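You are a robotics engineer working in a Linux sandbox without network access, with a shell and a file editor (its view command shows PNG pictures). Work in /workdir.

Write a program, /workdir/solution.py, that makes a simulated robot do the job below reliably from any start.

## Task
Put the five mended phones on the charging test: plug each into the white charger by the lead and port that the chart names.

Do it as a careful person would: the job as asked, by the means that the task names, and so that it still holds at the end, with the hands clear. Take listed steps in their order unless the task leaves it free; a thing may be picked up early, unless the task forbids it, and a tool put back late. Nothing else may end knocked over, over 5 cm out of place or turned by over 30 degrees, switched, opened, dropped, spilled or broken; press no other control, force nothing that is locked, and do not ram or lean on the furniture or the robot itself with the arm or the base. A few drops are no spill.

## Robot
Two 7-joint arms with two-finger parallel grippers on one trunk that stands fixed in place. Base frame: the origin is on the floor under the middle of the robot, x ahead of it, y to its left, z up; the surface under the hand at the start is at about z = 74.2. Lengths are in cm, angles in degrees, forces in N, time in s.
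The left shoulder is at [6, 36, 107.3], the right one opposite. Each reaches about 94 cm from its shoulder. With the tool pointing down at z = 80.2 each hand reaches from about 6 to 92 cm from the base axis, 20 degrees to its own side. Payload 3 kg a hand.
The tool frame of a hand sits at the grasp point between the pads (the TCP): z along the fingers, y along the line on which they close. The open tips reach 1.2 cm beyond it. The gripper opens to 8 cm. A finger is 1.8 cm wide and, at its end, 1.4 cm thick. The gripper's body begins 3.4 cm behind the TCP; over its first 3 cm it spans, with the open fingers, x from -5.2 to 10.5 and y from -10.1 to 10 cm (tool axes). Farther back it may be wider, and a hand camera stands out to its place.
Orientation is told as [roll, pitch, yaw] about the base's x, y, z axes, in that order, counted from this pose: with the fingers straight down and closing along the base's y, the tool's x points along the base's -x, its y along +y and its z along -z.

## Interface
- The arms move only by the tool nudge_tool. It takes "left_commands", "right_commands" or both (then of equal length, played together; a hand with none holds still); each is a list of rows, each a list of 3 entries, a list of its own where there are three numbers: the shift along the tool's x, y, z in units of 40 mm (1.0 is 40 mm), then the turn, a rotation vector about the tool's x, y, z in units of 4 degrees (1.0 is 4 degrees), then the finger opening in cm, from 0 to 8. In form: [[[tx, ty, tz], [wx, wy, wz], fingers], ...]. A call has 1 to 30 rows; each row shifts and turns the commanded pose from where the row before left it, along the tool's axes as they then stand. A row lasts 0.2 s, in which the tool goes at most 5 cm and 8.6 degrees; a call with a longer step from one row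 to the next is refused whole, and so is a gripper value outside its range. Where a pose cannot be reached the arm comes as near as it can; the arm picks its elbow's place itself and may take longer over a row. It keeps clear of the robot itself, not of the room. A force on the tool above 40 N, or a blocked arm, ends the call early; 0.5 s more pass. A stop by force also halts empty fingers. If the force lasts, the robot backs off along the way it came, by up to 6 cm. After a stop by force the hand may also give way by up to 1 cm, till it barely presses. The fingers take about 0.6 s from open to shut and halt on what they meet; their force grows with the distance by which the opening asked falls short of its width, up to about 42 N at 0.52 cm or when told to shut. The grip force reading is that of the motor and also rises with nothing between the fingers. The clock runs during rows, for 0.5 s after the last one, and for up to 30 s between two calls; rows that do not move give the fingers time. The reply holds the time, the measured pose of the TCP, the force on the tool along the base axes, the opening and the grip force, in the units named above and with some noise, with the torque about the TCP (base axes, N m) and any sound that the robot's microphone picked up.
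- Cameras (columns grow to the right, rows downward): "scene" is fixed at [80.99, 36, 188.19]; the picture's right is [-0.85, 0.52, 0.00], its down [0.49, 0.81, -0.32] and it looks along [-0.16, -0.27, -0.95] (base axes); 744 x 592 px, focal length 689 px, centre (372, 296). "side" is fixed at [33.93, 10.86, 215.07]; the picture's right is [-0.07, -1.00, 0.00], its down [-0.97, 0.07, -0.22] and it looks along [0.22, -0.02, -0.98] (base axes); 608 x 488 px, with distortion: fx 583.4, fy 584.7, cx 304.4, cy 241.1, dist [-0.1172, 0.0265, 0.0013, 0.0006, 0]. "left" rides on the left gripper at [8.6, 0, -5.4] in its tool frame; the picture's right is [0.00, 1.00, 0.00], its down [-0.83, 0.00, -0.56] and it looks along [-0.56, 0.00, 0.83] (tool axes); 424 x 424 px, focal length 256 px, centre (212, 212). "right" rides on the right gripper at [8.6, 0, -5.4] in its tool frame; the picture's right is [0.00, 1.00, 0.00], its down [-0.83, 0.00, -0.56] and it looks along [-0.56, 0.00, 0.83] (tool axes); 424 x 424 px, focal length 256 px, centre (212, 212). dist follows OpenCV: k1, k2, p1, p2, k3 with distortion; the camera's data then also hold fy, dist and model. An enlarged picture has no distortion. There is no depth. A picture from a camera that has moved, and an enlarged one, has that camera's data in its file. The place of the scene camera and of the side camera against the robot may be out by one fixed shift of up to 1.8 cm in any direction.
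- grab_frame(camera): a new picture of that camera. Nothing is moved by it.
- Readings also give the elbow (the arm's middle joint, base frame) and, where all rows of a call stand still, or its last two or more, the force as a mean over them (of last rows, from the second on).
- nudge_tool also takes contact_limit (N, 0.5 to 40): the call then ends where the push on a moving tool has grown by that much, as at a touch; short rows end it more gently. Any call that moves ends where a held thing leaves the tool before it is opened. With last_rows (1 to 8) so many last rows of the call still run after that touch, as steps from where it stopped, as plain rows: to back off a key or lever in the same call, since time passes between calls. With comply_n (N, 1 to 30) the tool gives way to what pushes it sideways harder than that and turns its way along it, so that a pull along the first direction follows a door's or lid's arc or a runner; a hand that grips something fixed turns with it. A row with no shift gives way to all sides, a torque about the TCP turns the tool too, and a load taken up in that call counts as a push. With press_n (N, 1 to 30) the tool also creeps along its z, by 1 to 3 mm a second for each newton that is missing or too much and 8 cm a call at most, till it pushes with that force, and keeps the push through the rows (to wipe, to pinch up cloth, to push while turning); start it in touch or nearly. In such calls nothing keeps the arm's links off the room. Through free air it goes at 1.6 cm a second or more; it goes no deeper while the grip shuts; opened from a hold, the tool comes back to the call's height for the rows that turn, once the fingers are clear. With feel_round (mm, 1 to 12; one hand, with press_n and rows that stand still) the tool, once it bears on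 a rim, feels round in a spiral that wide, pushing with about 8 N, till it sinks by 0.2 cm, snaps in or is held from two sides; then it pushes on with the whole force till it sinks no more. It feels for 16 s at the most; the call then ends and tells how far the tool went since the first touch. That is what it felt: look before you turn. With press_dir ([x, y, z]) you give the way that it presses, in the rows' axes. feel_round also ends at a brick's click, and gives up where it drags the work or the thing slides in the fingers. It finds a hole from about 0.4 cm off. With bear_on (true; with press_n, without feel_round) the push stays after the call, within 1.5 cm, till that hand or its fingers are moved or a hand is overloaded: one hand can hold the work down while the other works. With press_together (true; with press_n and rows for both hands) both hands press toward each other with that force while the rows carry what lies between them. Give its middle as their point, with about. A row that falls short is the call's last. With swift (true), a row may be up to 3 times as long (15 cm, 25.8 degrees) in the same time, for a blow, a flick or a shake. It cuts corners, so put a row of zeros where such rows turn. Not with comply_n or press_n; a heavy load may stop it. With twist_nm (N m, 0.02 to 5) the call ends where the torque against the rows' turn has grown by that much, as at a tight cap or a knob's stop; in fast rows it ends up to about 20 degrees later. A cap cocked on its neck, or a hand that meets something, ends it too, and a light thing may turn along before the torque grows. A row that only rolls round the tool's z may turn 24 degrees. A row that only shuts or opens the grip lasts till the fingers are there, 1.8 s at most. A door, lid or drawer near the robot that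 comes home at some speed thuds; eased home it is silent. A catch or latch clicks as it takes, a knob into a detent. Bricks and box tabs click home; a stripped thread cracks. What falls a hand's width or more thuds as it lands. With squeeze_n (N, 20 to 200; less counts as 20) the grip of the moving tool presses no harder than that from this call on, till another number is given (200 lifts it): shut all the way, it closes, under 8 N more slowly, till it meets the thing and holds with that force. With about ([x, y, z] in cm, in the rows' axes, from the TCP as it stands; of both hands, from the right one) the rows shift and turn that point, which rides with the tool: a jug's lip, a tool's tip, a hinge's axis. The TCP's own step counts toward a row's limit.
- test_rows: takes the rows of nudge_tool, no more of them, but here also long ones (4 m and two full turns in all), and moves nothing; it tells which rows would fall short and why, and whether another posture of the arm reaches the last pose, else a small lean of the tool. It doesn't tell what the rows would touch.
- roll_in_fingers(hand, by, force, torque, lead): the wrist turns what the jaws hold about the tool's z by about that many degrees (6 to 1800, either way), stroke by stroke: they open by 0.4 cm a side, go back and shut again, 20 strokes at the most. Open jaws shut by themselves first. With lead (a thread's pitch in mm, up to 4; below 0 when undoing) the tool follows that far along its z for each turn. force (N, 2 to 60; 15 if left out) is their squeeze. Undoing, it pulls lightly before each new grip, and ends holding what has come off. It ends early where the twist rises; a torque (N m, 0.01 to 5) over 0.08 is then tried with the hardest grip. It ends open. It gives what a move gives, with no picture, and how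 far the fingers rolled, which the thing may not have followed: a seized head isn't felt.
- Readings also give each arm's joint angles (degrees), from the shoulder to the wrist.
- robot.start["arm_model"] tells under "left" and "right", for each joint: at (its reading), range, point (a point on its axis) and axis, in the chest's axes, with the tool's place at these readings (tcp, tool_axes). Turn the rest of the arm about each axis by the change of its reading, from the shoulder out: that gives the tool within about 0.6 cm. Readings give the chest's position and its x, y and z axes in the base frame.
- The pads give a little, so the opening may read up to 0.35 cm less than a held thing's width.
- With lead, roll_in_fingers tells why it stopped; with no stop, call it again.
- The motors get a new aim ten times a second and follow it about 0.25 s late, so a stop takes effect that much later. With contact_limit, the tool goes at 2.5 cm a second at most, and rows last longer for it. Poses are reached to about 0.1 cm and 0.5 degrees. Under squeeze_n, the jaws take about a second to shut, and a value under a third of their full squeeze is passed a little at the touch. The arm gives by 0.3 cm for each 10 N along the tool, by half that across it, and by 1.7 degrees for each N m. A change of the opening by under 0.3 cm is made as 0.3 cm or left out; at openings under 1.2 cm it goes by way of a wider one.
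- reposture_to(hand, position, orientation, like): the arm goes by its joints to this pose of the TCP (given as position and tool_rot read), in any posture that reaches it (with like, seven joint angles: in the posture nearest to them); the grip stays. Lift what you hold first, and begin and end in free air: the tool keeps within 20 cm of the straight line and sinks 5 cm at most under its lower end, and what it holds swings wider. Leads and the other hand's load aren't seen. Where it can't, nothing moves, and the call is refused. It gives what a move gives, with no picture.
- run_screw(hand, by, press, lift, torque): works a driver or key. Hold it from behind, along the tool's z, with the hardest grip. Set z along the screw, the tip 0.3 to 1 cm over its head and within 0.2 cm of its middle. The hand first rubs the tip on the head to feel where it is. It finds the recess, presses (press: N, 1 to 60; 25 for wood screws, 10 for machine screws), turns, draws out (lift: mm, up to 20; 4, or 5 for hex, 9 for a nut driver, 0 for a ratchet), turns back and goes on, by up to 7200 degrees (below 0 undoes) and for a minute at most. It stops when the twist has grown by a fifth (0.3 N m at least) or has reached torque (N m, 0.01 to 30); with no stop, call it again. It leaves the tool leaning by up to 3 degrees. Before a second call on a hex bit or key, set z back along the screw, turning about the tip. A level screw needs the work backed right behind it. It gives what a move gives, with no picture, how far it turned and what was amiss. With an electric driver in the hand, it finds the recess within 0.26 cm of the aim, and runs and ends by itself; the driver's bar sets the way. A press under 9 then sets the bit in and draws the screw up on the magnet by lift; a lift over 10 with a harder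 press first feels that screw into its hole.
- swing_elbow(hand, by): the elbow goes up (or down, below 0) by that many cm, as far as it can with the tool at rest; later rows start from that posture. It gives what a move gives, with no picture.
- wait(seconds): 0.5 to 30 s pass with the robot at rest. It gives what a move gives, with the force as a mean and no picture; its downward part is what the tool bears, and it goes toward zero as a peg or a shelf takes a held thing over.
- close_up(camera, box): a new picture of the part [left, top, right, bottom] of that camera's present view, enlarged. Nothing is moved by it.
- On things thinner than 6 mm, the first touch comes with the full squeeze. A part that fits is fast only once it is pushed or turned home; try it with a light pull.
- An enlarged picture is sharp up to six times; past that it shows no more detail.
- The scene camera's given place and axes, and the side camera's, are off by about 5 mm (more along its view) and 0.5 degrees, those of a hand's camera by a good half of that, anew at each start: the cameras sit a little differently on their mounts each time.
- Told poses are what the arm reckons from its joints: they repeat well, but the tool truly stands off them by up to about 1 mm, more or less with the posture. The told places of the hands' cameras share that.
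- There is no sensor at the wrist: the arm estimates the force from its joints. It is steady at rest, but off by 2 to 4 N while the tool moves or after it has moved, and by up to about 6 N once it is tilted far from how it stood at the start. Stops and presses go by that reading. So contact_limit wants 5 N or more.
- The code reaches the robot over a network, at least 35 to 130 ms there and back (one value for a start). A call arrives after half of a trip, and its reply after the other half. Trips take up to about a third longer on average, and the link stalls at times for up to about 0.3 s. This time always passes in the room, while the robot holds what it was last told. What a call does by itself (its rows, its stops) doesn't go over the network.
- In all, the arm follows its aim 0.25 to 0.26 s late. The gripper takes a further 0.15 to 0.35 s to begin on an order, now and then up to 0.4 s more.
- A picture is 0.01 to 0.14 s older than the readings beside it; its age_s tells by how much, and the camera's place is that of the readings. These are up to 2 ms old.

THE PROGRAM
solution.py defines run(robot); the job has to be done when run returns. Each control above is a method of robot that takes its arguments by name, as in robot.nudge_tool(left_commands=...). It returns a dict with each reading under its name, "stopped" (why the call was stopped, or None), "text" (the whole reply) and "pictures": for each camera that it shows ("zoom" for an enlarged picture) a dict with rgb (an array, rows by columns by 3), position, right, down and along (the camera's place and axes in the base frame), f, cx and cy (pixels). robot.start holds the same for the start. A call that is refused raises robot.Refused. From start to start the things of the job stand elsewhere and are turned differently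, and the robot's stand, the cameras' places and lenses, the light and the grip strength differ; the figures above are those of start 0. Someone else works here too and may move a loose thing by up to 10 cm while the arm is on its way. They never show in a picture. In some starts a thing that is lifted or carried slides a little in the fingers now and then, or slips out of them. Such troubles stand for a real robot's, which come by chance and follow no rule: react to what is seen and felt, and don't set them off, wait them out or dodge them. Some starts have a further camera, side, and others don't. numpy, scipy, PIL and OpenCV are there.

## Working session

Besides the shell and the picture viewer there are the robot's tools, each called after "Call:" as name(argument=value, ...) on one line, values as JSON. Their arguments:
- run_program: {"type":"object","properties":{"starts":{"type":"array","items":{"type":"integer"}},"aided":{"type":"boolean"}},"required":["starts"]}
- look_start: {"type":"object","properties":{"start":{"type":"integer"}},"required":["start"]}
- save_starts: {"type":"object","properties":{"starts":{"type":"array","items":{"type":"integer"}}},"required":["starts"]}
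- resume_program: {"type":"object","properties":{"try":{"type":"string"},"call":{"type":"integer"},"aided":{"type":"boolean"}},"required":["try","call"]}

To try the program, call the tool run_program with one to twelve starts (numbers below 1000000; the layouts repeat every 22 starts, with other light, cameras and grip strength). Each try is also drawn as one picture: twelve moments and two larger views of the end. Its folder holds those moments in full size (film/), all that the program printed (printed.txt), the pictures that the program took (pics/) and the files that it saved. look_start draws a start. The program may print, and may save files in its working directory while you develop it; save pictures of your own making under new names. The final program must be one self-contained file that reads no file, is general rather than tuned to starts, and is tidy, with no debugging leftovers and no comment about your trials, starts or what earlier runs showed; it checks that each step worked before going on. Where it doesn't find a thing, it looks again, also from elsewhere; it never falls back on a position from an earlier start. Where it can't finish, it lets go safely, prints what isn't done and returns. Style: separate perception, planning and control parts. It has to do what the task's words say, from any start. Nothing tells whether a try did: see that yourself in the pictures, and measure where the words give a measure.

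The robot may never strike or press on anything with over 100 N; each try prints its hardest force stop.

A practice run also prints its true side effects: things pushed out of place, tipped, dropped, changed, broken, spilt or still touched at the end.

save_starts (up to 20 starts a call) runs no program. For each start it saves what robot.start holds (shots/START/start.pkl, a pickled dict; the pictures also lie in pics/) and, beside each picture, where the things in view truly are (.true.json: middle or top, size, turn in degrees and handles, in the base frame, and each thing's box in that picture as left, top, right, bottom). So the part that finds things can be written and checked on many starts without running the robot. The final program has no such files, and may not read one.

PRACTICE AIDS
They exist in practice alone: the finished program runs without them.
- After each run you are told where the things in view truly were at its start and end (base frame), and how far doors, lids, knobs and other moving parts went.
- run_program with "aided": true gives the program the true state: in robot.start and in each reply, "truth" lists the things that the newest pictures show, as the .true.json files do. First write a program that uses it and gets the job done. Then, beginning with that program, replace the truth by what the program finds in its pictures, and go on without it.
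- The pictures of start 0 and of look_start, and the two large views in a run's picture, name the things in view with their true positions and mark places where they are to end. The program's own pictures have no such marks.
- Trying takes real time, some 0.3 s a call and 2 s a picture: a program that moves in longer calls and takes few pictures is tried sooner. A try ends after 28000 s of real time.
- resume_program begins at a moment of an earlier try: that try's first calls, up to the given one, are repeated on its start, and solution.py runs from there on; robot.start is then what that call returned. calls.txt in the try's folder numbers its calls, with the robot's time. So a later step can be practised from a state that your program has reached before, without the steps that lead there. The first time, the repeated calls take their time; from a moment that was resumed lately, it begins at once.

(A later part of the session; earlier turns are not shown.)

```bash
cd /workdir; cat src/a_head.py src/b_view.py src/c_station.py
```

```text
"""Plug the five mended phones into the test charger as the chart says.

The program reads the chart, puts the large plug of every lead into its port of the
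charger and then the other plug into its phone, and checks all ten at the end.  A plug
that the hand cannot get at is first laid somewhere better.

Lengths are in cm, angles in degrees, and places are in the base frame.
"""
import re
from dataclasses import dataclass, field, replace
from functools import cached_property
from itertools import combinations, product

import cv2
import numpy as np
from scipy import optimize
from scipy.spatial import cKDTree
from scipy.spatial.transform import Rotation

HANDS = ("left", "right")
LEADS = 5

# Sizes of the equipment.
MAT_Z = 74.2
MAT_THICKNESS = 0.2
CORD_THICKNESS = 0.35
CORD_LENGTH = 30.0
CORD_STEP = 0.5
STRAIN_RELIEF = 1.0
PHONE_TOP = MAT_Z + 6.3
PHONE_PORT_Z = MAT_Z + 5.85
CHARGER_TOP = MAT_Z + 4.1
CHARGER_PORT_Z = MAT_Z + 2.12
PHONE_THICKNESS = 0.9

# Outlines, measured from the phones' front ends: far side, near side, half the length.
RACK = (-16.0, 0.2, 19.6)
CHARGER = (1.4, 5.7, 9.3)


@dataclass(frozen=True)
class PlugKind:
    """The moulded body of a plug, the metal that stands out of it, and the ports for it."""
    name: str
    length: float
    width: float
    height: float
    metal: float
    ports: tuple


LARGE = PlugKind("large", 2.4, 1.6, 0.8, 0.9, ((1.32, 0.56),))
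SMALL = PlugKind("small", 2.1, 1.2, 0.7, 0.65, ((0.82, 0.29), (0.95, 0.355)))
KINDS = (LARGE, SMALL)


def other_end(kind):
    return SMALL if kind is LARGE else LARGE


class Trouble(Exception):
    """A step did not work out."""


def heading_vector(heading):
    """The level unit vector, or vectors, with that heading."""
    angle = np.radians(heading)
    return np.stack([np.cos(angle), np.sin(angle)], axis=-1)


def heading_of(vector):
    return float(np.degrees(np.arctan2(vector[1], vector[0])))


def wrap(angle):
    return (angle + 180.0) % 360.0 - 180.0


def ramp(value, low, high):
    """Rises from 0 at low to 1 at high."""
    return np.clip((value - low) / (high - low), 0, 1)


def lift(xy, z):
    """Points of the plane, put at a height."""
    xy = np.asarray(xy, float)[..., :2]
    return np.concatenate([xy, np.broadcast_to(z, xy.shape[:-1])[..., None]], axis=-1)


def placed(local, xy, heading):
    """Level (ahead, left) offsets, set down at places with headings: places by offsets by 2."""
    ahead, left = (heading_vector(heading + turn)[..., None, :] for turn in (0, 90))
    return np.asarray(xy)[..., None, :2] + local[:, :1] * ahead + local[:, 1:2] * left


def tool_axes(pitch, yaw, roll=0.0):
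    """The tool's x, y and z, as columns, for an orientation as the robot tells it."""
    turn = Rotation.from_euler("xyz", [roll, pitch, yaw], degrees=True)
    return turn.as_matrix() @ np.diag([-1.0, 1.0, -1.0])


def grid(*ranges):
    """All combinations of the given values, one to a row."""
    return np.stack(np.meshgrid(*ranges, indexing="ij"), axis=-1).reshape(-1, len(ranges))


def span(half, step):
    count = int(round(half / step))
    return np.arange(-count, count + 1) * step


def climb(score, start, stages):
    """Search ever finer grids round the best point; a stage lists (half, step) per axis."""
    best, value = np.asarray(start, float), -np.inf
    for stage in stages:
        trials = best + grid(*(span(half, step) for half, step in stage))
        values = score(trials)
        best, value = trials[np.argmax(values)], float(np.max(values))
    return best, value


# ======================================================================== perception

def sample(image, pixels):
    """The image's values at (column, row) pairs."""
    flat = np.asarray(pixels, np.float32).reshape(-1, 2)
    padded = np.pad(flat, ((0, -len(flat) % 512), (0, 0))).reshape(-1, 512, 2)
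    values = cv2.remap(image, padded, None, cv2.INTER_LINEAR, borderMode=cv2.BORDER_REPLICATE)
    values = values.reshape((-1,) + image.shape[2:])[:len(flat)]
    return values.reshape(np.shape(pixels)[:-1] + image.shape[2:])


def blur(image, sigma):
    return cv2.GaussianBlur(image, (0, 0), sigma)


def disc(diameter):
    size = int(round(diameter)) | 1
    return cv2.getStructuringElement(cv2.MORPH_ELLIPSE, (size, size))


def blobs(mask, least):
    """The (column, row) pairs of each connected part with at least that many pixels."""
    count, labels, stats, _ = cv2.connectedComponentsWithStats(mask.astype(np.uint8))
    found = []
    for label in range(1, count):
        left, top, width, height, area = stats[label]
        if area >= least:
            rows, columns = np.nonzero(labels[top:top + height, left:left + width] == label)
            found.append(np.column_stack([columns + left, rows + top]))
    return found


def chroma(rgb):
    """Colour as a complex number: its angle is the hue and its size the saturation."""
    red, green, blue = np.moveaxis(np.asarray(rgb), -1, 0)
    return (red - (green + blue) / 2 + 0.866j * (green - blue)) / (np.max(rgb, axis=-1) + 0.06)


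def log_grey(rgb):
    return np.log(np.mean(rgb, axis=-1) + 0.04).astype(np.float32)


def white_of(rgb):
    """The colour cast of a picture, from its bright and nearly grey parts."""
    pixels = rgb[::3, ::3].reshape(-1, 3)
    pixels = pixels[(np.abs(chroma(pixels)) < 0.3) & (pixels.max(axis=1) < 0.98)]
    pixels = pixels[pixels.sum(axis=1) >= np.percentile(pixels.sum(axis=1), 80)]
    return np.median(pixels / pixels.mean(axis=1, keepdims=True), axis=0)


@dataclass
class View:
    """A picture with its camera; the rows of axes are right, down and along."""
    rgb: np.ndarray
    position: np.ndarray
    axes: np.ndarray
    focal: float
    centre: np.ndarray

    @classmethod
    def of(cls, picture):
        return cls(np.asarray(picture["rgb"], np.float32) / 255,
                   np.array(picture["position"], float),
                   np.array([picture[key] for key in ("right", "down", "along")], float),
                   float(picture["f"]), np.array([picture["cx"], picture["cy"]]) - 0.5)

    @classmethod
    def joined(cls, whole, tiles):
        """One sharp view from enlarged parts, each brought to the exposure of the whole."""
        zoom = tiles[0].focal / whole.focal
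        size = np.round(np.array(whole.rgb.shape[1::-1]) * zoom).astype(int)
        rgb = cv2.resize(whole.rgb, tuple(size), interpolation=cv2.INTER_CUBIC)
        centre = (whole.centre + 0.5) * zoom - 0.5
        for tile in tiles:
            left, top = np.maximum(np.round(centre - tile.centre).astype(int), 0)
            part = rgb[top:top + tile.rgb.shape[0], left:left + tile.rgb.shape[1]]
            fine = tile.rgb[:part.shape[0], :part.shape[1]]
            ratio = (part[::4, ::4] + 0.01) / (fine[::4, ::4] + 0.01)
            part[:] = fine * np.median(ratio.reshape(-1, 3), axis=0)
        return cls(np.clip(rgb, 0, None), whole.position, whole.axes, tiles[0].focal, centre)

    @cached_property
    def smooth(self):
        return blur(self.rgb, 0.9)

    @cached_property
    def colour(self):
        return chroma(self.smooth).astype(np.complex64)

    def pixels(self, points):
        local = (np.asarray(points, float) - self.position) @ self.axes.T
        return self.centre + self.focal * local[..., :2] / np.maximum(local[..., 2:], 0.1)

    def rays(self, pixels):
        return lift((np.asarray(pixels, float) - self.centre) / self.focal, 1.0) @ self.axes

    def shows(self, points):
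        pixels = self.pixels(points)
        return np.all((pixels >= 0) & (pixels < self.rgb.shape[1::-1]), axis=-1)

    def at_height(self, points, z):
        """Where the lines of sight through those points meet another height."""
        rays = np.asarray(points, float) - self.position
        return self.position + rays * (z - self.position[2]) / rays[..., 2:]


class Plan:
    """A view redrawn from straight above for one height: rows run along x, columns along y."""

    def __init__(self, view, z, low, high, scale):
        self.view, self.z, self.low, self.scale = view, z, np.asarray(low, float), scale
        xs, ys = (np.arange(a, b, 1 / scale) for a, b in zip(low, high))
        self.xy = grid(xs, ys).reshape(len(xs), len(ys), 2)
        points = lift(self.xy, z)
        self.seen = view.shows(points)
        self.rgb = sample(view.rgb, view.pixels(points))

    def pixels(self, xy):
        return ((np.asarray(xy)[..., :2] - self.low) * self.scale)[..., ::-1]

    def places(self, pixels):
        return np.asarray(pixels)[..., ::-1] / self.scale + self.low

    def read(self, image, xy):
        return sample(image, self.pixels(xy))


CAMERA_PLACE = np.array([8.6, 0.0, -5.4])
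CAMERA_AXES = np.array([[0, 1, 0], [-0.8273, 0, -0.5618], [-0.5618, 0, 0.8273]])


def in_tool_frame(view, camera_place):
    """The view of a hand's camera, with places counted in that hand's tool frame."""
    return View(view.rgb, camera_place, CAMERA_AXES, view.focal, view.centre)


def find_camera_place(view, opening):
    """Where a hand's camera truly sits on the tool, from the outline of the black pads."""
    near, far, thickness, top, tip = 0.88, -0.84, 0.934, -0.538, 0.977
    edges = []
    for side in (-1, 1):
        for z in np.linspace(top + 0.2, tip - 0.25, 10):
            edges.append(((near, side * (opening / 2 + thickness), z), (0, side, 0)))
        for y in opening / 2 + np.linspace(0.3, 0.7, 5):
            edges.append(((near, side * y, tip), (0, 0, 1)))
            edges.append(((far, side * y, top), (0, 0, -1)))
    points, outward = np.array(edges).transpose(1, 0, 2)
    view = in_tool_frame(view, CAMERA_PLACE)
    grey = blur(log_grey(view.rgb), 1.0)

    def contrast(shifts, gap):
        moved = points - (shifts @ CAMERA_AXES)[:, None]
        outside = sample(grey, view.pixels(moved + gap * outward))
        return np.tanh(1.5 * (outside - sample(grey, view.pixels(moved - gap * outward)))).mean(axis=1)

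    rough, score = climb(lambda s: contrast(s, 0.06), np.zeros(3), [[(0.8, 0.05), (0.8, 0.05), (1.4, 0.1)]])
    shift, _ = climb(lambda s: contrast(s, 0.02), rough, [[(0.08, 0.01), (0.08, 0.01), (0.2, 0.02)]])
    if score < 0.55:
        raise Trouble("the finger pads do not show clearly")
    return CAMERA_PLACE + shift @ CAMERA_AXES


@dataclass
class Phone:
    """The middle of a phone's front end, and the phone's colour."""
    front: np.ndarray
    colour: np.ndarray


@dataclass
class Station:
    """The rack of phones with the charger before it; its heading points into the ports."""
    origin: np.ndarray
    heading: float
    phones: list

    def local(self, xy):
        """Base places as (out, aside): how far before the phones, and how far to the left."""
        offset = np.asarray(xy, float)[..., :2] - self.origin
        return np.stack([-offset @ heading_vector(self.heading),
                         offset @ heading_vector(self.heading + 90)], axis=-1)

    def place(self, out, aside):
        return (self.origin - np.multiply.outer(out, heading_vector(self.heading))
                + np.multiply.outer(aside, heading_vector(self.heading + 90)))


def evenly_in_line(points, tolerance):
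    """Whether points, taken in their order, stand in a straight and evenly spaced row."""
    index = np.arange(len(points))
    step, first = np.polyfit(index, points, 1)
    return np.abs(first + index[:, None] * step - points).max() < tolerance


def find_phone_front(view, colour, near, heading):
    """The middle of a phone's front end, from where its colour begins; None if it does not."""
    along = span(3.5, 0.02)
    strip = placed(grid(along, np.array([-2.2, -1.9, -1.6, -1.3, 1.3, 1.6, 1.9, 2.2])), near, heading)
    seen = chroma(sample(view.smooth, view.pixels(lift(strip, PHONE_TOP - PHONE_THICKNESS + 0.1))))
    alike = (np.abs(seen - chroma(colour)) < 0.55 * abs(chroma(colour))).reshape(len(along), -1)
    rise = np.cumsum(0.5 - alike.mean(axis=1))
    edge = np.argmax(rise)
    if rise[edge] < 8 or rise[edge] - rise[-1] < 8:
        return None
    return near + along[edge] * heading_vector(heading)


def find_station(view):
    """Find the row of phones by their coloured backs."""
    plan = Plan(view, PHONE_TOP, view.position[:2] + (-5, -45), view.position[:2] + (65, 45), 8)
    rgb = blur(plan.rgb, 0.8)
    colour = chroma(rgb)
    change = sum(np.abs(slope) for slope in np.gradient(colour))
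    backs = plan.seen & (np.abs(colour) > 0.22) & (rgb.max(axis=-1) > 0.2 * np.percentile(rgb, 95))
    cores = cv2.morphologyEx((backs & (change < 0.07)).astype(np.uint8), cv2.MORPH_OPEN, disc(15))
    cores = cv2.morphologyEx(cores, cv2.MORPH_CLOSE, np.ones((37, 1), np.uint8))
    phones = []
    for blob in blobs(cores, 15 * plan.scale ** 2):
        xy = plan.places(blob)
        length, width = np.percentile(xy, 99, axis=0) - np.percentile(xy, 1, axis=0)
        if not (4.5 < width < 7.8 and length < 16):
            continue
        painted = blob[backs[blob[:, 1], blob[:, 0]]]
        tint = np.median(rgb[painted[:, 1], painted[:, 0]], axis=0)
        middle = np.median(xy[:, 1])
        front = find_phone_front(view, tint, np.array([xy[:, 0].min(), middle]), 0.0)
        if front is not None:
            phones.append(Phone(front, tint))
    for first in phones:
        row = [phone for phone in phones if abs(phone.front[0] - first.front[0]) < 5
               and -0.1 < first.front[1] - phone.front[1] < 34]
        row.sort(key=lambda phone: -phone.front[1])
        fronts = np.array([phone.front for phone in row])
        if len(row) == LEADS and evenly_in_line(fronts[:, 1:], 1.0):
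            slopes = [(a[0] - b[0]) / (a[1] - b[1]) for a, b in combinations(fronts, 2)]
            slope, middle = np.median(slopes), fronts[:, 1].mean()
            origin = [np.median(fronts[:, 0] - slope * (fronts[:, 1] - middle)), middle]
            return Station(np.array(origin), -np.degrees(np.arctan(slope)), row)
    raise Trouble("the five phones are not in view")


def ink_of(grey, size):
    """How much darker each pixel is than the paper round it, from 0 to 1."""
    paper = cv2.morphologyEx(grey, cv2.MORPH_CLOSE, disc(size))
    return 1 - grey / np.maximum(paper, 1e-3), paper


def glyph(blob):
    """An upright printed sign, brought to one size so that signs can be compared."""
    blob = blob - blob.min(axis=0)
    patch = np.zeros(blob.max(axis=0)[::-1] + 1, np.float32)
    patch[blob[:, 1], blob[:, 0]] = 1
    patch = blur(cv2.resize(patch, (24, 32), interpolation=cv2.INTER_AREA), 1.5)
    return (patch - patch.mean()).ravel() / np.linalg.norm(patch - patch.mean())


def find_charger_numbers(view, station):
    """The numbers on the charger's top: the glyph of each and the place of the port under it."""
    scale, number_to_face = 25, 1.45
    outs, asides = np.arange(0, 10, 1 / scale), np.arange(14, -14, -1 / scale)
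    xy = station.place(outs[:, None], asides[None, :])
    grey = blur(sample(view.rgb, view.pixels(lift(xy, CHARGER_TOP))).mean(axis=-1), 1.0)
    ink, paper = ink_of(grey, scale)
    signs = [blob for blob in blobs((ink > 0.42) & (paper > 0.7 * np.percentile(paper, 92)), 150)
             if 1.2 < np.ptp(blob[:, 1]) / scale < 2.8 and 0.5 < np.ptp(blob[:, 0]) / scale < 2.2]
    signs = sorted(sorted(signs, key=len)[-LEADS:], key=lambda blob: blob[0, 0])
    middles = np.array([(blob.min(axis=0) + blob.max(axis=0)) / 2 / scale for blob in signs])
    if len(signs) < LEADS or not evenly_in_line(middles, 0.4):
        raise Trouble("the numbers on the charger cannot be read")
    step, first = np.polyfit(np.arange(LEADS), middles, 1)
    middles = first + np.arange(LEADS)[:, None] * step
    ports = station.place(middles[:, 1] + number_to_face, asides[0] - middles[:, 0])
    return [glyph(blob) for blob in signs], lift(ports, CHARGER_PORT_Z)


def find_chart_marks(rgb):
    """The coloured marks printed on white: upright ones for phones, lying ones for leads."""
    saturation, grey = np.abs(chroma(rgb)), rgb.mean(axis=-1)
    white = (saturation < 0.16) & (grey > 0.6 * np.percentile(grey, 97))
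    coloured = cv2.morphologyEx((saturation > 0.24).astype(np.uint8), cv2.MORPH_OPEN, disc(5))
    upright, lying = [], []
    for blob in blobs(coloured, 80):
        low, high = blob.min(axis=0), blob.max(axis=0)
        width, height = high - low
        rim = cv2.convexHull(blob)[:, 0] - blob.mean(axis=0)
        rim = blob.mean(axis=0) + rim * (1 + 5 / np.linalg.norm(rim, axis=1, keepdims=True))
        if len(blob) < 3000 and sample(white.astype(np.float32), rim).mean() > 0.6:
            if height > 0.9 * width:
                upright.append(blob)
            elif width > 1.8 * height:
                lying.append(blob)
    return upright, lying


def read_chart(view):
    """The rows of the chart, each as (phone's colour, lead's colour, glyph of the port)."""
    rgb = blur(np.ascontiguousarray(view.rgb[::-1, ::-1]), 0.8)
    upright, lying = find_chart_marks(rgb)
    swatches = np.array(sorted((blob.mean(axis=0) for blob in upright), key=lambda p: p[1]))
    if len(swatches) != LEADS or not evenly_in_line(swatches, 12):
        raise Trouble("the rows of the chart are not in view")
    pitch = np.linalg.norm(swatches[-1] - swatches[0]) / (LEADS - 1)
    found, printed = list(swatches), [(0, row) for row in range(LEADS)]
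    for blob in lying:
        across = np.linalg.svd(blob - blob.mean(axis=0), full_matrices=False)[2][1]
        misses = np.abs((blob.mean(axis=0) - swatches) @ across)
        if misses.min() < 0.4 * pitch:
            found.append(blob.mean(axis=0))
            printed.append((1, np.argmin(misses)))
    if len(set(printed)) < 2 * LEADS - 1:
        raise Trouble("the leads on the chart cannot be made out")
    to_picture = cv2.findHomography(np.float32(printed), np.float32(found))[0]

    def cell(columns, rows):
        points = grid(rows, columns)[None, :, ::-1].copy()
        pixels = cv2.perspectiveTransform(points, to_picture)
        return sample(rgb, pixels).reshape(len(rows), len(columns), 3)

    rows = []
    for row in range(LEADS):
        phone, lead = (np.median(cell(x + span(0.02, 0.01), row + span(0.06, 0.03)), axis=(0, 1))
                       for x in (0, 1))
        ink, _ = ink_of(cell(np.arange(1.55, 2.2, 0.004), row + span(0.7, 0.018)).mean(axis=-1), 25)
        marks = cv2.morphologyEx((ink > 0.45).astype(np.uint8), cv2.MORPH_OPEN, np.ones((4, 2)))
        signs = [blob for blob in blobs(marks, 150) if 0.45 < np.ptp(blob[:, 1]) * 0.018 < 1.0
                 and abs(blob[:, 1].mean() / len(ink) - 0.5) < 0.2 and np.ptp(blob[:, 0]) < 50]
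        if not signs:
            raise Trouble("a port's number on the chart cannot be read")
        rows.append((phone, lead, glyph(max(signs, key=lambda blob: blob[:, 0].mean()))))
    return rows
```

```bash
cd /workdir; cat src/d_leads.py src/e_close.py
```

```text
class Tinted:
    """A view in which one lead stands out.

    level is higher on the lead than beside it; solid tells whether a pixel could be the lead.
    """

    def __init__(self, view, colour):
        self.view = view
        wanted = chroma(colour)
        self.white = abs(wanted) < 0.2
        if self.white:
            least = view.smooth.min(axis=-1)
            self.level = 6 * np.log(least + 0.04)
            self.solid = (ramp(least / np.percentile(least[::4, ::4], 93), 0.5, 0.72)
                          * ramp(np.abs(view.colour), 0.22, 0.14))
        else:
            turned = view.colour / np.complex64(wanted)
            share = np.maximum(turned.real - 0.8 * np.abs(turned.imag), 0)
            self.level, self.solid = 3.5 * share, ramp(share, 0.3, 0.55)

    def read(self, image, points):
        return sample(image, self.view.pixels(points))

    def step(self, inside, outside):
        """How clearly, from -1 to 1, the lead is at the first points and not at the second."""
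        rise = np.tanh(self.read(self.level, inside) - self.read(self.level, outside))
        return np.minimum(rise, self.read(self.solid, inside))

    def ridge(self, xy, heading, z):
        """How clearly a cord runs through those places with those headings."""
        aside = heading_vector(heading + 90)
        left, right = (np.maximum(*(self.step(lift(xy + 0.06 * way, z), lift(xy + gap * way, z))
                                    for gap in (0.26, 0.4))) for way in (aside, -aside))
        return np.minimum(2 * np.minimum(left, right), (left + right) / 2)


@dataclass
class Plug:
    """A plug as it lies: the middle of its body, where it points, and how well it was seen."""
    kind: PlugKind
    xy: np.ndarray
    heading: float
    score: float

    def ahead(self, distance):
        return self.xy + distance * heading_vector(self.heading)

    @property
    def tail(self):
        return self.ahead(-self.kind.length / 2 - STRAIN_RELIEF)


def plug_outline(kind, gap):
    """Pairs of points just inside and outside of a plug's body, as (ahead, left)."""
    long, wide = kind.length / 2, kind.width / 2
    pairs = [((long - gap, 0), (long + kind.metal + 0.25, 0))] * 2
    for side in (-1, 1):
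        pairs += [((a, side * (wide - gap)), (a, side * (wide + gap)))
                  for a in np.linspace(0.25 - long, long - 0.25, 6)]
        pairs += [((gap - long, side * c), (-gap - long, side * c))
                  for c in wide - np.array([0.22, 0.18, 0.14])]
        pairs += [((long - gap, side * (wide - 0.16)), (long + gap, side * (wide - 0.08)))]
    return np.array(pairs).transpose(1, 0, 2)


def plug_match(tinted, kind, poses, foot, gap):
    """How well a level plug with its underside at foot fits at each pose (x, y, heading)."""
    xy, heading, top = poses[:, :2], poses[:, 2], foot + kind.height
    inside, outside = (placed(points, xy, heading) for points in plug_outline(kind, gap))
    flank = np.sum((outside - inside) * (tinted.view.position[:2] - inside), axis=-1) > 0
    edge = np.maximum(*(tinted.step(lift(inside, rim), lift(outside, rim)).mean(axis=1)
                        for rim in (top - 0.05, np.where(flank, foot + 0.15, top - 0.05))))
    face = grid(span(0.35, 0.175) * kind.length, span(0.25, 0.25) * kind.width)
    filled = tinted.read(tinted.solid, lift(placed(face, xy, heading), top)).mean(axis=1)
    behind = placed(np.array([[-kind.length / 2 - a, 0] for a in (0.7, 1.0, 1.3)]), xy, heading)
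    cord = tinted.ridge(behind, heading[:, None], foot + kind.height / 2).mean(axis=1)
    return 0.85 * edge + 0.15 * cord - (1 - filled)


def fit_plug(tinted, kind, xy, foot, reach=0.4, heading=0.0, turn=180.0):
    """The plug of that kind that fits best near a place and a heading."""
    def match(gap):
        return lambda poses: plug_match(tinted, kind, poses, foot, gap)

    pixel = np.linalg.norm(lift(xy, foot) - tinted.view.position) / tinted.view.focal
    rough, _ = climb(match(0.2), [*xy, heading], [[(reach, 0.27), (reach, 0.27), (turn, 12)]])
    pose, score = climb(match(np.clip(2 * pixel, 0.07, 0.1)), rough,
                        [[(0.24, 0.06), (0.24, 0.06), (8, 4)], [(0.06, 0.02), (0.06, 0.02), (3, 1)]])
    return Plug(kind, pose[:2], wrap(pose[2]), score)


def trace_cord(tinted, start, heading, length=CORD_LENGTH):
    """Follow a cord from one end; gives rows of (x, y, heading, clearness), CORD_STEP apart."""
    z = MAT_Z + CORD_THICKNESS / 2
    turns = np.array([0, -4, 4, -9, 9, -16, 16, -26, 26])
    first = placed(grid(np.zeros(1), span(0.5, 0.1)), start, np.float64(heading))
    paths = np.column_stack([first, np.full(len(first), heading), np.ones(len(first))])[:, None]
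    scores = -2 * np.abs(span(0.5, 0.1))
    best, best_score = paths[len(paths) // 2], 0.0
    while len(paths) and paths.shape[1] * CORD_STEP < length:
        headings = paths[:, -1, 2, None] + turns
        places = paths[:, -1, None, :2] + CORD_STEP * heading_vector(headings)
        clear = tinted.ridge(places, headings, z) * tinted.view.shows(lift(places, z))
        totals = (scores[:, None] + np.maximum(clear, 0) - 0.25 - (turns / 32) ** 2).ravel()
        steps = np.dstack([places, headings, clear]).reshape(-1, 4)
        order = np.argsort(-totals)
        _, distinct = np.unique(np.round(steps[order, :3] / (0.12, 0.12, 8)), axis=0, return_index=True)
        order = order[np.sort(distinct)[:150]]
        paths = np.concatenate([paths[order // len(turns)], steps[order, None]], axis=1)
        alive = paths[:, -6:, 3].max(axis=1) > 0.3
        paths, scores = paths[alive], totals[order][alive]
        if len(paths) and scores[0] > best_score:
            best, best_score = paths[0], scores[0]
    return best


def fit_cord(tinted, xy, heading):
    """The place and heading of the cord that passes near a place, and how clear it is."""
    def clearness(shifts):
        headings = heading + shifts[:, 1]
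        middles = xy + shifts[:, :1] * heading_vector(heading + 90)
        line = placed(grid(span(0.9, 0.3), np.zeros(1)), middles, headings)
        return tinted.ridge(line, headings[:, None], MAT_Z + CORD_THICKNESS / 2).mean(axis=1)

    (aside, turn), score = climb(clearness, np.zeros(2), [[(0.9, 0.05), (24, 3)]])
    return xy + aside * heading_vector(heading + 90), heading + turn, score


def plug_candidates(plan, tinted, free):
    """Places of a plan where something as thick as a plug has the lead's colour."""
    level, solid = (tinted.read(image, lift(plan.xy, plan.z)) for image in (tinted.level, tinted.solid))
    thick = cv2.morphologyEx(level, cv2.MORPH_OPEN, disc(0.7 * plan.scale))
    bump = thick - cv2.morphologyEx(thick, cv2.MORPH_OPEN, np.ones((int(2.6 * plan.scale),) * 2))
    bump = blur(np.tanh(bump) * solid * free, 0.4 * plan.scale)
    peaks = np.argwhere((bump > 0.12) & (bump == cv2.dilate(bump, disc(1.2 * plan.scale))))
    peaks = peaks[np.argsort(-bump[peaks[:, 0], peaks[:, 1]])[:10]]
    return plan.places(peaks[:, ::-1])


def find_plugs(plan, tinted, free, kinds):
    """The loose plugs of one lead, at most one of each of those kinds."""
    options = {kind: [(0.75, None)] for kind in kinds}
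    for xy, kind in product(plug_candidates(plan, tinted, free), kinds):
        plug = fit_plug(tinted, kind, xy, MAT_Z, reach=0.8)
        if plug.score > 0.5:
            for way in (plug, fit_plug(tinted, kind, plug.xy, MAT_Z, 0.8, plug.heading + 180, 12)):
                if way.score > max(0.5, plug.score - 0.2):
                    cord = trace_cord(tinted, way.tail, way.heading + 180, 6.0)
                    options[kind].append((way.score + 0.04 * np.sum(cord[1:11, 3] > 0.25), way))

    def merit(choice):
        places = [plug.xy for _, plug in choice if plug]
        apart = all(np.linalg.norm(a - b) > 1.3 for a, b in combinations(places, 2))
        return apart * sum(worth for worth, _ in choice)

    return {plug.kind: plug for _, plug in max(product(*options.values()), key=merit) if plug}


@dataclass(eq=False)
class Lead:
    """A row of the chart; plugged holds the port that each end has been put into."""
    colour: np.ndarray
    phone: int
    socket: np.ndarray
    plugged: dict = field(default_factory=dict)

    def port(self, kind, station):
        if kind in self.plugged:
            return self.plugged[kind]
        return self.socket if kind is LARGE else lift(station.phones[self.phone].front, PHONE_PORT_Z)

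    def anchor(self, kind, station):
        """Where the cord leaves an end that is plugged in."""
        return self.plugged[kind] - lift((kind.length + STRAIN_RELIEF) * heading_vector(station.heading), 0)


def match_chart(rows, station, glyphs, sockets):
    """Give each row of the chart its phone, by colour, and its port, by the printed number."""
    unlike = np.array([[abs(chroma(row[0]) - chroma(phone.colour)) for phone in station.phones] for row in rows])
    alike = np.array([[row[2] @ sign for sign in glyphs] for row in rows])
    order, phones = optimize.linear_sum_assignment(unlike)
    _, ports = optimize.linear_sum_assignment(-alike)
    if unlike[order, phones].max() > 0.17 or alike[order, ports].min() < 0.65:
        raise Trouble("the chart does not match the phones and the charger")
    return [Lead(row[1], phone, sockets[port]) for row, phone, port in zip(rows, phones, ports)]


def open_ground(plan, station):
    """Where a plan shows the table itself, and not the rack, the charger or the shut fingers."""
    view, points = plan.view, lift(plan.xy, plan.z)
    free = plan.seen.copy()
    for (far, near, half), top in ((RACK, PHONE_TOP), (CHARGER, CHARGER_TOP)):
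        for z in np.linspace(plan.z, top, 5) if top == CHARGER_TOP else [top]:
            out, aside = np.moveaxis(station.local(view.at_height(points, z)), -1, 0)
            free &= (out < far - 0.4) | (out > near + 0.4) | (np.abs(aside) > half + 0.3)
    rays = (points - view.position) @ view.axes.T @ CAMERA_AXES
    _, y, z = np.moveaxis(CAMERA_PLACE + rays * (0.9 - CAMERA_PLACE[0]) / np.minimum(rays[..., :1], -1e-3), -1, 0)
    return free & ((z > 1.3) | (np.abs(y) > 2.1 - 0.4 * z))


class Scene:
    """How the leads lie.

    plugs and cords are kept by (lead, kind) for the loose ends. A cord has rows of
    (x, y, heading toward the plug, clearness, length to the plug); clutter has a lead's points.
    """

    def __init__(self, view, station, leads):
        corners = station.place(np.array([50, 50, -10, -10]), np.array([-42, 48, -42, 48]))
        plan = Plan(view, MAT_Z + 0.5, corners.min(axis=0), corners.max(axis=0), 10)
        free = open_ground(plan, station)
        self.plugs, self.cords, self.clutter = {}, {}, {}
        for lead in leads:
            self.add(lead, Tinted(view, lead.colour), plan, free, station)

    def add(self, lead, tinted, plan, free, station):
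        loose = [kind for kind in KINDS if kind not in lead.plugged]
        plugs = find_plugs(plan, tinted, free, loose) if loose else {}
        traces = {kind: trace_cord(tinted, plug.tail, plug.heading + 180) for kind, plug in plugs.items()}
        if LARGE in lead.plugged:
            start = tinted.view.at_height(lead.anchor(LARGE, station), MAT_Z + CORD_THICKNESS / 2)
            traces[LARGE] = trace_cord(tinted, start[:2], station.heading + 180)
        for kind in loose:
            if kind in plugs:
                rows = traces[kind] + (0, 0, 180, 0)
                self.plugs[lead, kind] = plugs[kind]
                self.cords[lead, kind] = np.column_stack([rows, CORD_STEP * np.arange(len(rows))])
            elif other_end(kind) in traces:
                rows = traces[other_end(kind)]
                self.cords[lead, kind] = np.column_stack([rows, CORD_LENGTH - CORD_STEP * np.arange(len(rows))])
        points = [np.empty((0, 2))]
        for rows in traces.values():
            points += list(placed(grid(span(0.17, 0.17), span(0.15, 0.15)), rows[:, :2], rows[:, 2]))
        for kind, plug in plugs.items():
            body = grid(np.arange(-kind.length / 2, kind.length / 2 + kind.metal, 0.2), span(kind.width / 2, 0.2))
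            points.append(placed(body, plug.xy, plug.heading))
        if not tinted.white:
            xy = plan.xy[::2, ::2]
            mask = (tinted.read(tinted.solid, lift(xy, plan.z)) > 0.9) & free[::2, ::2]
            points += [xy[blob[:, 1], blob[:, 0]] for blob in blobs(mask, 12)]
        self.clutter[lead] = np.vstack(points)

    def others(self, lead):
        """The points of all leads but this one."""
        return np.vstack([points for owner, points in self.clutter.items() if owner is not lead])


def port_outline(size, gap):
    """Pairs of points just inside and outside of a port's opening, as (left, up)."""
    wide, high = np.array(size) / 2
    pairs = []
    for side in (-1, 1):
        pairs += [((c, side * (high - gap)), (c, side * (high + gap)))
                  for c in np.linspace(-0.85, 0.85, 8) * wide]
        pairs += [((side * (wide - gap), h), (side * (wide + gap), h))
                  for h in np.linspace(-0.6, 0.6, 5) * high]
    return np.array(pairs).transpose(1, 0, 2)


def fit_port(views, kind, near, heading):
    """The middle of the port that two views agree on, and the fit in the poorer of them."""
    walls = [log_grey(view.smooth) + 1.5 * np.abs(view.colour) for view in views]
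    axes = Rotation.from_euler("z", heading, degrees=True).as_matrix().T
    sight = (near - views[0].position) @ axes.T
    ways = np.array([sight / sight[0] @ axes, axes[1], axes[2]])

    def match(size, gap):
        inside, outside = port_outline(size, gap) @ axes[1:]

        def score(shifts):
            middles = (near + shifts @ ways)[:, None]
            return np.array([np.tanh(3 * (sample(wall, view.pixels(middles + outside))
                                          - sample(wall, view.pixels(middles + inside)))).mean(axis=1)
                             for view, wall in zip(views, walls)])
        return score

    fits = []
    for size in kind.ports:
        rough, fine = match(size, 0.09), match(size, 0.035)
        shift, _ = climb(lambda s: rough(s).sum(axis=0), np.zeros(3),
                         [[(2.0, 0.25), (0.8, 0.08), (0.72, 0.08)]])
        shift, _ = climb(lambda s: fine(s).sum(axis=0), shift,
                         [[(0.4, 0.05), (0.1, 0.02), (0.1, 0.02)], [(0.06, 0.02), (0.02, 0.01), (0.02, 0.01)]])
        fits.append((near + shift @ ways, fine(shift[None]).min()))
    return max(fits, key=lambda fit: fit[1])


def fit_held_plug(tinted, kind, near, heading):
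    """The middle of the plug between the fingers, how far its nose is up, and the fit.

    It is seen from behind and above, so three edges tell: its front, its shoulder and its heel.
    """
    long, wide, high = kind.length / 2, kind.width / 2, kind.height / 2
    beside_cord = np.outer([-1, 1], np.linspace(0.34, wide - 0.18, 4)).ravel()
    front, shoulder, heel = (np.column_stack([np.full(8, ahead), aside, np.full(8, up)])
                             for ahead, aside, up in ((long - 0.05, np.linspace(0.25 - wide, wide - 0.25, 8), high),
                                                      (-long, beside_cord, high - 0.03), (-long, beside_cord, -high)))
    axes = Rotation.from_euler("z", heading, degrees=True).as_matrix().T
    sight = (near - tinted.view.position) @ axes.T * (1, 0, 1)
    sight /= np.linalg.norm(sight)
    ways = np.array([sight, (-sight[2], 0, sight[0])])
    rgb = np.log(tinted.view.smooth + 0.08)

    def read(image, edge, up, poses):
        turns = Rotation.from_euler("y", -poses[:, 2:], degrees=True).as_matrix()
        local = (poses[:, :2] @ ways)[:, None] + (edge + (0, 0, up)) @ turns.transpose(0, 2, 1)
        return tinted.read(image, near + local @ axes)

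    def outline(poses):
        steps = [np.tanh(read(tinted.level, edge, -gap, poses) - read(tinted.level, edge, gap, poses))
                 for edge, gap in ((front, 0.07), (heel, -0.07))]
        return np.mean(steps, axis=(0, 2)) - 1 + read(tinted.solid, heel, 0.3, poses).mean(axis=1)

    def merit(poses):
        sharp = [np.tanh(2 * np.abs(read(rgb, edge, 0.025, poses) - read(rgb, edge, -0.025, poses)).sum(axis=-1))
                 for edge in (front, shoulder, heel)]
        unusual = np.sum((poses / (0.3, 0.6, 12)) ** 2, axis=1)
        return np.mean(sharp, axis=(0, 2)) + 0.6 * outline(poses) - 0.06 * np.sqrt(1 + 4 * unusual)

    pose, _ = climb(merit, np.zeros(3), [[(0.75, 0.25), (0.81, 0.03), (24, 1.5)],
                                         [(0.2, 0.05), (0.03, 0.01), (1.5, 0.5)]])
    return near + pose[:2] @ ways @ axes, pose[2], outline(pose[None])[0]


def find_gap(view, station, lead, kind):
    """The plug at a port and how far it stands out of it; None if no plug shows there."""
    port, ahead = lead.plugged[kind], heading_vector(station.heading)
    face = port[:2]
    if kind is SMALL:
        face = find_phone_front(view, station.phones[lead.phone].colour, face, station.heading)
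    if face is None:
        return None
    plug = fit_plug(Tinted(view, lead.colour), kind, face - (kind.length / 2 + 0.2) * ahead,
                    port[2] - kind.height / 2, 0.55, station.heading, 0)
    return (plug, (face - plug.xy) @ ahead - kind.length / 2) if plug.score > 0.35 else None
```

```bash
cd /workdir; cat src/f_plan.py
```

```text
# ========================================================================== planning

GRASP_PITCH = -15.0
CORD_OPENING = 1.4
FINGER_THICKNESS = 1.45


@dataclass(frozen=True)
class Pose:
    """A pose of the TCP; a negative pitch tilts the fingers the way that the yaw points."""
    position: np.ndarray
    pitch: float
    yaw: float

    @property
    def axes(self):
        return tool_axes(self.pitch, self.yaw)

    def moved(self, ahead=0.0, left=0.0, up=0.0):
        """Shifted level along and across its own yaw, and upward."""
        shift = ahead * heading_vector(self.yaw) + left * heading_vector(self.yaw + 90)
        return replace(self, position=self.position + lift(shift, up))

    def at(self, z):
        return replace(self, position=lift(self.position, z))


def touch_height(pitch):
    """How far above a surface the TCP is when the finger tips touch it."""
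    return 1.2 * np.cos(np.radians(pitch)) + 0.9 * abs(np.sin(np.radians(pitch)))


def hold_of(kind):
    """Where the middle of a plug's body lies from the TCP, ahead and up, once it is grasped."""
    return 1.62 - kind.length / 2, kind.height / 2 - touch_height(GRASP_PITCH) - 0.06


def plug_grasp(kind, middle, heading):
    """The pose that grasps a level plug whose body has that middle."""
    ahead, up = hold_of(kind)
    return Pose(np.asarray(middle), GRASP_PITCH, heading).moved(-ahead, up=-up)


def lying_grasp(plug):
    return plug_grasp(plug.kind, lift(plug.xy, MAT_Z + plug.kind.height / 2), plug.heading)


def seated_grasp(kind, port, heading):
    return plug_grasp(kind, port, heading).moved(-kind.length / 2)


def cord_grasp(xy, pitch, yaw):
    pose = Pose(lift(xy, MAT_Z + touch_height(pitch)), pitch, yaw)
    return pose.moved(1.2 * np.sin(np.radians(pitch)))


class Reach:
    """What each arm can get to, with its wrist's turn kept between the stops."""

    def __init__(self, start):
        models = start["arm_model"]
        self.shoulders = {hand: np.add(start["chest position"], models[hand]["point"][0]) for hand in HANDS}
        self.stops = {hand: np.array(models[hand]["range"][-1]) for hand in HANDS}

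    def wrist(self, hand, pose):
        return pose.position - 20.7 * pose.axes[:, 2] - self.shoulders[hand]

    def twist(self, hand, pose):
        """How far the wrist is turned from the middle of its range, and the yaw of that middle."""
        wrist = self.wrist(hand, pose)
        middle = np.degrees(np.arctan2(wrist[..., 1], wrist[..., 0])) + self.stops[hand].mean()
        return wrap(pose.yaw - middle), middle

    def yaw(self, hand, pose):
        """The pose's yaw, counted so that the wrist passes no stop between any two of them."""
        return sum(self.twist(hand, pose))

    def margin(self, hand, pose):
        """Room to spare in cm, with 4 degrees at the wrist counted as one; below 0 out of reach."""
        wrist, along = self.wrist(hand, pose), pose.axes[:, 2]
        depth = wrist @ along
        across = np.linalg.norm(wrist - np.multiply.outer(depth, along), axis=-1)
        turn = np.ptp(self.stops[hand]) / 2 - np.abs(self.twist(hand, pose)[0])
        return np.minimum(71.9 - np.hypot(depth, across - 8.8), turn / 4)

    def best_hand(self, pose, liked=None):
        return max(HANDS, key=lambda hand: min(self.margin(hand, pose), 6) + (hand == liked))


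def box_points(xs, ys, zs):
    return grid(*(np.linspace(a, b, int(abs(b - a) / 1.5) + 2) for a, b in (xs, ys, zs)))


HAND_POINTS = np.vstack([
    box_points((-0.9, 0.9), (-2.7, 2.7), (1.2, 0)),
    box_points((-1.3, 1.3), (-3.9, 3.9), (-1.5, -3.4)),
    box_points((-1.9, 1.9), (-10.2, 10.2), (-3.4, -4.5)),
    box_points((-3.2, 3.2), (-10.2, 10.2), (-5.5, -7)),
    box_points((-5.2, -2.5), (-1.7, 1.7), (-3.8, -6.5)),
    box_points((6.8, 11.8), (-2.2, 2.2), (-3.8, -6.5)),
    grid(np.array([-9, 9]), np.array([-9, 9]), np.array([-21])),
])


def fixtures(station, leads):
    """What the hand must not meet: boxes of (far, near, right, left, top) at the station."""
    boxes = [(*RACK[:2], -RACK[2], RACK[2], PHONE_TOP),
             (*RACK[:2], -RACK[2] - 2, RACK[2] + 2, MAT_Z + 0.8),
             (*CHARGER[:2], -CHARGER[2], CHARGER[2], CHARGER_TOP),
             (*CHARGER[:2], -CHARGER[2] - 2, CHARGER[2] + 2, MAT_Z + 0.8),
             (-99, RACK[0] + 3, -99, 99, 150), (-99, 99, 52, 99, 150), (-99, 23, -99, -38, MAT_Z + 3.5)]
    for out, aside in station.local([phone.front for phone in station.phones]):
        boxes.append((0, out, aside - 3.2, aside + 3.2, PHONE_TOP))
    for lead in leads:
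        for kind, port in lead.plugged.items():
            out, aside = station.local(port)
            boxes.append((out, out + kind.length + 2, aside - 0.8, aside + 0.8, port[2] + 0.4))
    return np.array(boxes)


def hand_fits(station, boxes, pose):
    points = pose.position + HAND_POINTS @ pose.axes.T
    out, aside = station.local(points).T[:, :, None]
    far, near, right, left, top = boxes.T
    outside = np.maximum.reduce([far - out, out - near, right - aside, aside - left, points[:, 2:] - top])
    return outside.min() > 0.6


def finger_room(scene, lead, xy, heading, width, opening):
    """How far the cords and plugs round a grasp keep from the patch that the fingers sweep."""
    axes = np.column_stack([heading_vector(heading), heading_vector(heading + 90)])
    own, others = (np.abs((points - xy) @ axes) for points in (scene.clutter[lead], scene.others(lead)))
    points = np.vstack([own[own[:, 1] > width / 2 + 0.65], others, [(9, 9)]])
    return np.max(points - (1.0, opening / 2 + FINGER_THICKNESS), axis=1).min()


@dataclass
class Step:
    """Grasp a plug and plug it in, or lay it down at goal; by_cord is how far behind it to grasp."""
    cost: float
    lead: Lead
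    kind: PlugKind
    hand: str
    grasp: Pose
    xy: np.ndarray
    heading: float
    by_cord: float = 0.0
    goal: Pose = None


class Planner:
    """Chooses the next step, and steers round what has gone wrong before."""

    EASY = 8.0

    def __init__(self, reach):
        self.reach = reach
        self.tried = []
        self.failed = []

    def choose(self, scene, station, leads, kind, busy_hand):
        """The cheapest step for the plugs of one kind, or None."""
        self.scene, self.station, self.boxes = scene, station, fixtures(station, leads)
        loose = [lead for lead in leads if kind not in lead.plugged]
        steps = [step for lead in loose for step in self.plug_grasps(lead, kind)]
        choices = [self.priced(step, busy_hand) for step in steps if self.gets_to_port(step.hand, step.lead, kind)]
        if not any(step.cost < self.EASY for step in choices):
            steps += [step for lead in loose for step in self.cord_grasps(lead, kind)]
            spots = {lead: self.free_spots(lead, kind) for lead in loose}
            moves = [self.with_goal(step, *spots[step.lead]) for step in steps]
            choices += [self.priced(step, busy_hand) for step in moves if step]
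        return min(choices, key=lambda step: step.cost, default=None)

    def priced(self, step, busy_hand):
        tries = self.tried.count((step.lead, step.kind, step.goal is None))
        failures = sum(np.linalg.norm(xy - step.xy) < 1.5 for xy in self.failed)
        return replace(step, cost=step.cost + 2.5 * tries + 12 * failures + 0.4 * (step.hand != busy_hand))

    def note(self, step, worked):
        self.tried.append((step.lead, step.kind, step.goal is None))
        if not worked:
            self.failed.append(step.xy)

    def gets_to_port(self, hand, lead, kind):
        seated = seated_grasp(kind, lead.port(kind, self.station), self.station.heading)
        margins = {side: self.reach.margin(side, seated) for side in HANDS}
        return margins[hand] >= min(2.5, max(margins.values()))

    def allowed(self, hand, pose):
        return (min(self.reach.margin(hand, pose), self.reach.margin(hand, pose.moved(up=8))) > 1
                and hand_fits(self.station, self.boxes, pose))

    def plug_grasps(self, lead, kind):
        plug = self.scene.plugs.get((lead, kind))
        if plug is None:
            return []
        room = finger_room(self.scene, lead, plug.xy, plug.heading, kind.width, kind.width + 0.8)
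        cord = self.scene.cords[lead, kind]
        others = cKDTree(np.vstack([self.scene.others(lead), [(0, 0)]]))
        covered = np.sum((cord[:, 3] < 0.3) & (others.query(cord[:, :2])[0] < 0.5))
        cost = (28 * ramp(room, 0.05, -0.4) + 1.5 * ramp(room, 1.0, 0.1) + 0.7 * min(covered, 4)
                + 0.05 * self.station.local(plug.xy)[0] + 10 * ramp(plug.score, 0.7, 0.5))
        grasp = lying_grasp(plug)
        return [Step(cost, lead, kind, hand, grasp, plug.xy, plug.heading)
                for hand in HANDS if self.allowed(hand, grasp)]

    def cord_grasps(self, lead, kind):
        cord = self.scene.cords.get((lead, kind), np.empty((0, 5)))
        steps = []
        for index in range(2, len(cord) - 2, 2):
            piece, xy, length = cord[index - 2:index + 3], cord[index, :2], cord[index, 4]
            if not 1.9 < length < 22 or piece[:, 3].min() < 0.25:
                continue
            heading = heading_of(heading_vector(piece[:, 2]).sum(axis=0))
            room = finger_room(self.scene, lead, xy, heading, CORD_THICKNESS, CORD_OPENING)
            cost = 3 + 0.4 * length + 28 * ramp(room, 0.1, -0.4) + 1.5 * ramp(room, 1.0, 0.1)
            for hand, pitch, back in product(HANDS, (0.0, GRASP_PITCH), (0, 180)):
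                grasp = cord_grasp(xy, pitch, heading + back)
                if self.allowed(hand, grasp):
                    steps.append(Step(cost + back / 180, lead, kind, hand, grasp, xy, heading, length))
        return steps

    def free_spots(self, lead, kind):
        """Places where a plug could lie pointing at the station, and how poor each is."""
        local = grid(np.arange(14.0, 35), span(28, 1))
        spots, heading = self.station.place(*local.T), self.station.heading
        others = cKDTree(np.vstack([self.scene.others(lead), [(0, 0)]]))
        room = others.query(placed(grid(span(2, 1), np.zeros(1)), spots, heading))[0].min(axis=1)
        cost = 14 * ramp(room, 3.2, 0.8) + 2 * ramp(room, 6, 3.2) + 0.12 * np.abs(local[:, 0] - 18)
        grasps = plug_grasp(kind, lift(spots, MAT_Z + kind.height / 2), heading)
        takers = [self.reach.margin(hand, grasps) for hand in HANDS if self.gets_to_port(hand, lead, kind)]
        cost += 6 * ramp(np.max(takers, axis=0), 8, 2) + 99 * (np.max(takers, axis=0) < 2)
        plug = self.scene.plugs.get((lead, kind))
        if plug:
            way = np.linalg.norm(spots - plug.xy, axis=1)
            cost += 0.07 * way + 6 * ramp(way, 5, 2)
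        return spots, cost

    def with_goal(self, step, spots, cost):
        """The step that lays what is grasped down so that the plug comes to the best spot."""
        heading, kind = self.station.heading, step.kind
        behind = step.by_cord + STRAIN_RELIEF + kind.length / 2 if step.by_cord else hold_of(kind)[0]
        goals = Pose(lift(spots - behind * heading_vector(heading), step.grasp.position[2]),
                     step.grasp.pitch, step.grasp.yaw + heading - step.heading)
        turn = np.abs(self.reach.yaw(step.hand, goals) - self.reach.yaw(step.hand, step.grasp))
        cost = cost + 99 * (self.reach.margin(step.hand, goals) < 3) + 0.005 * turn + 6 * (turn > 200)
        cost += 99 * (self.station.local(goals.position)[:, 0] > 45)
        if other_end(kind) in step.lead.plugged:
            anchor = step.lead.anchor(other_end(kind), self.station)
            stretch = np.linalg.norm(goals.position - anchor, axis=1) + step.by_cord
            cost += 99 * (stretch > CORD_LENGTH - 8)
        for index in np.argsort(cost)[:8]:
            goal = replace(goals, position=goals.position[index])
            if cost[index] < 99 and hand_fits(self.station, self.boxes, goal):
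                return replace(step, cost=step.cost + self.EASY + cost[index], goal=goal)
        return None
```

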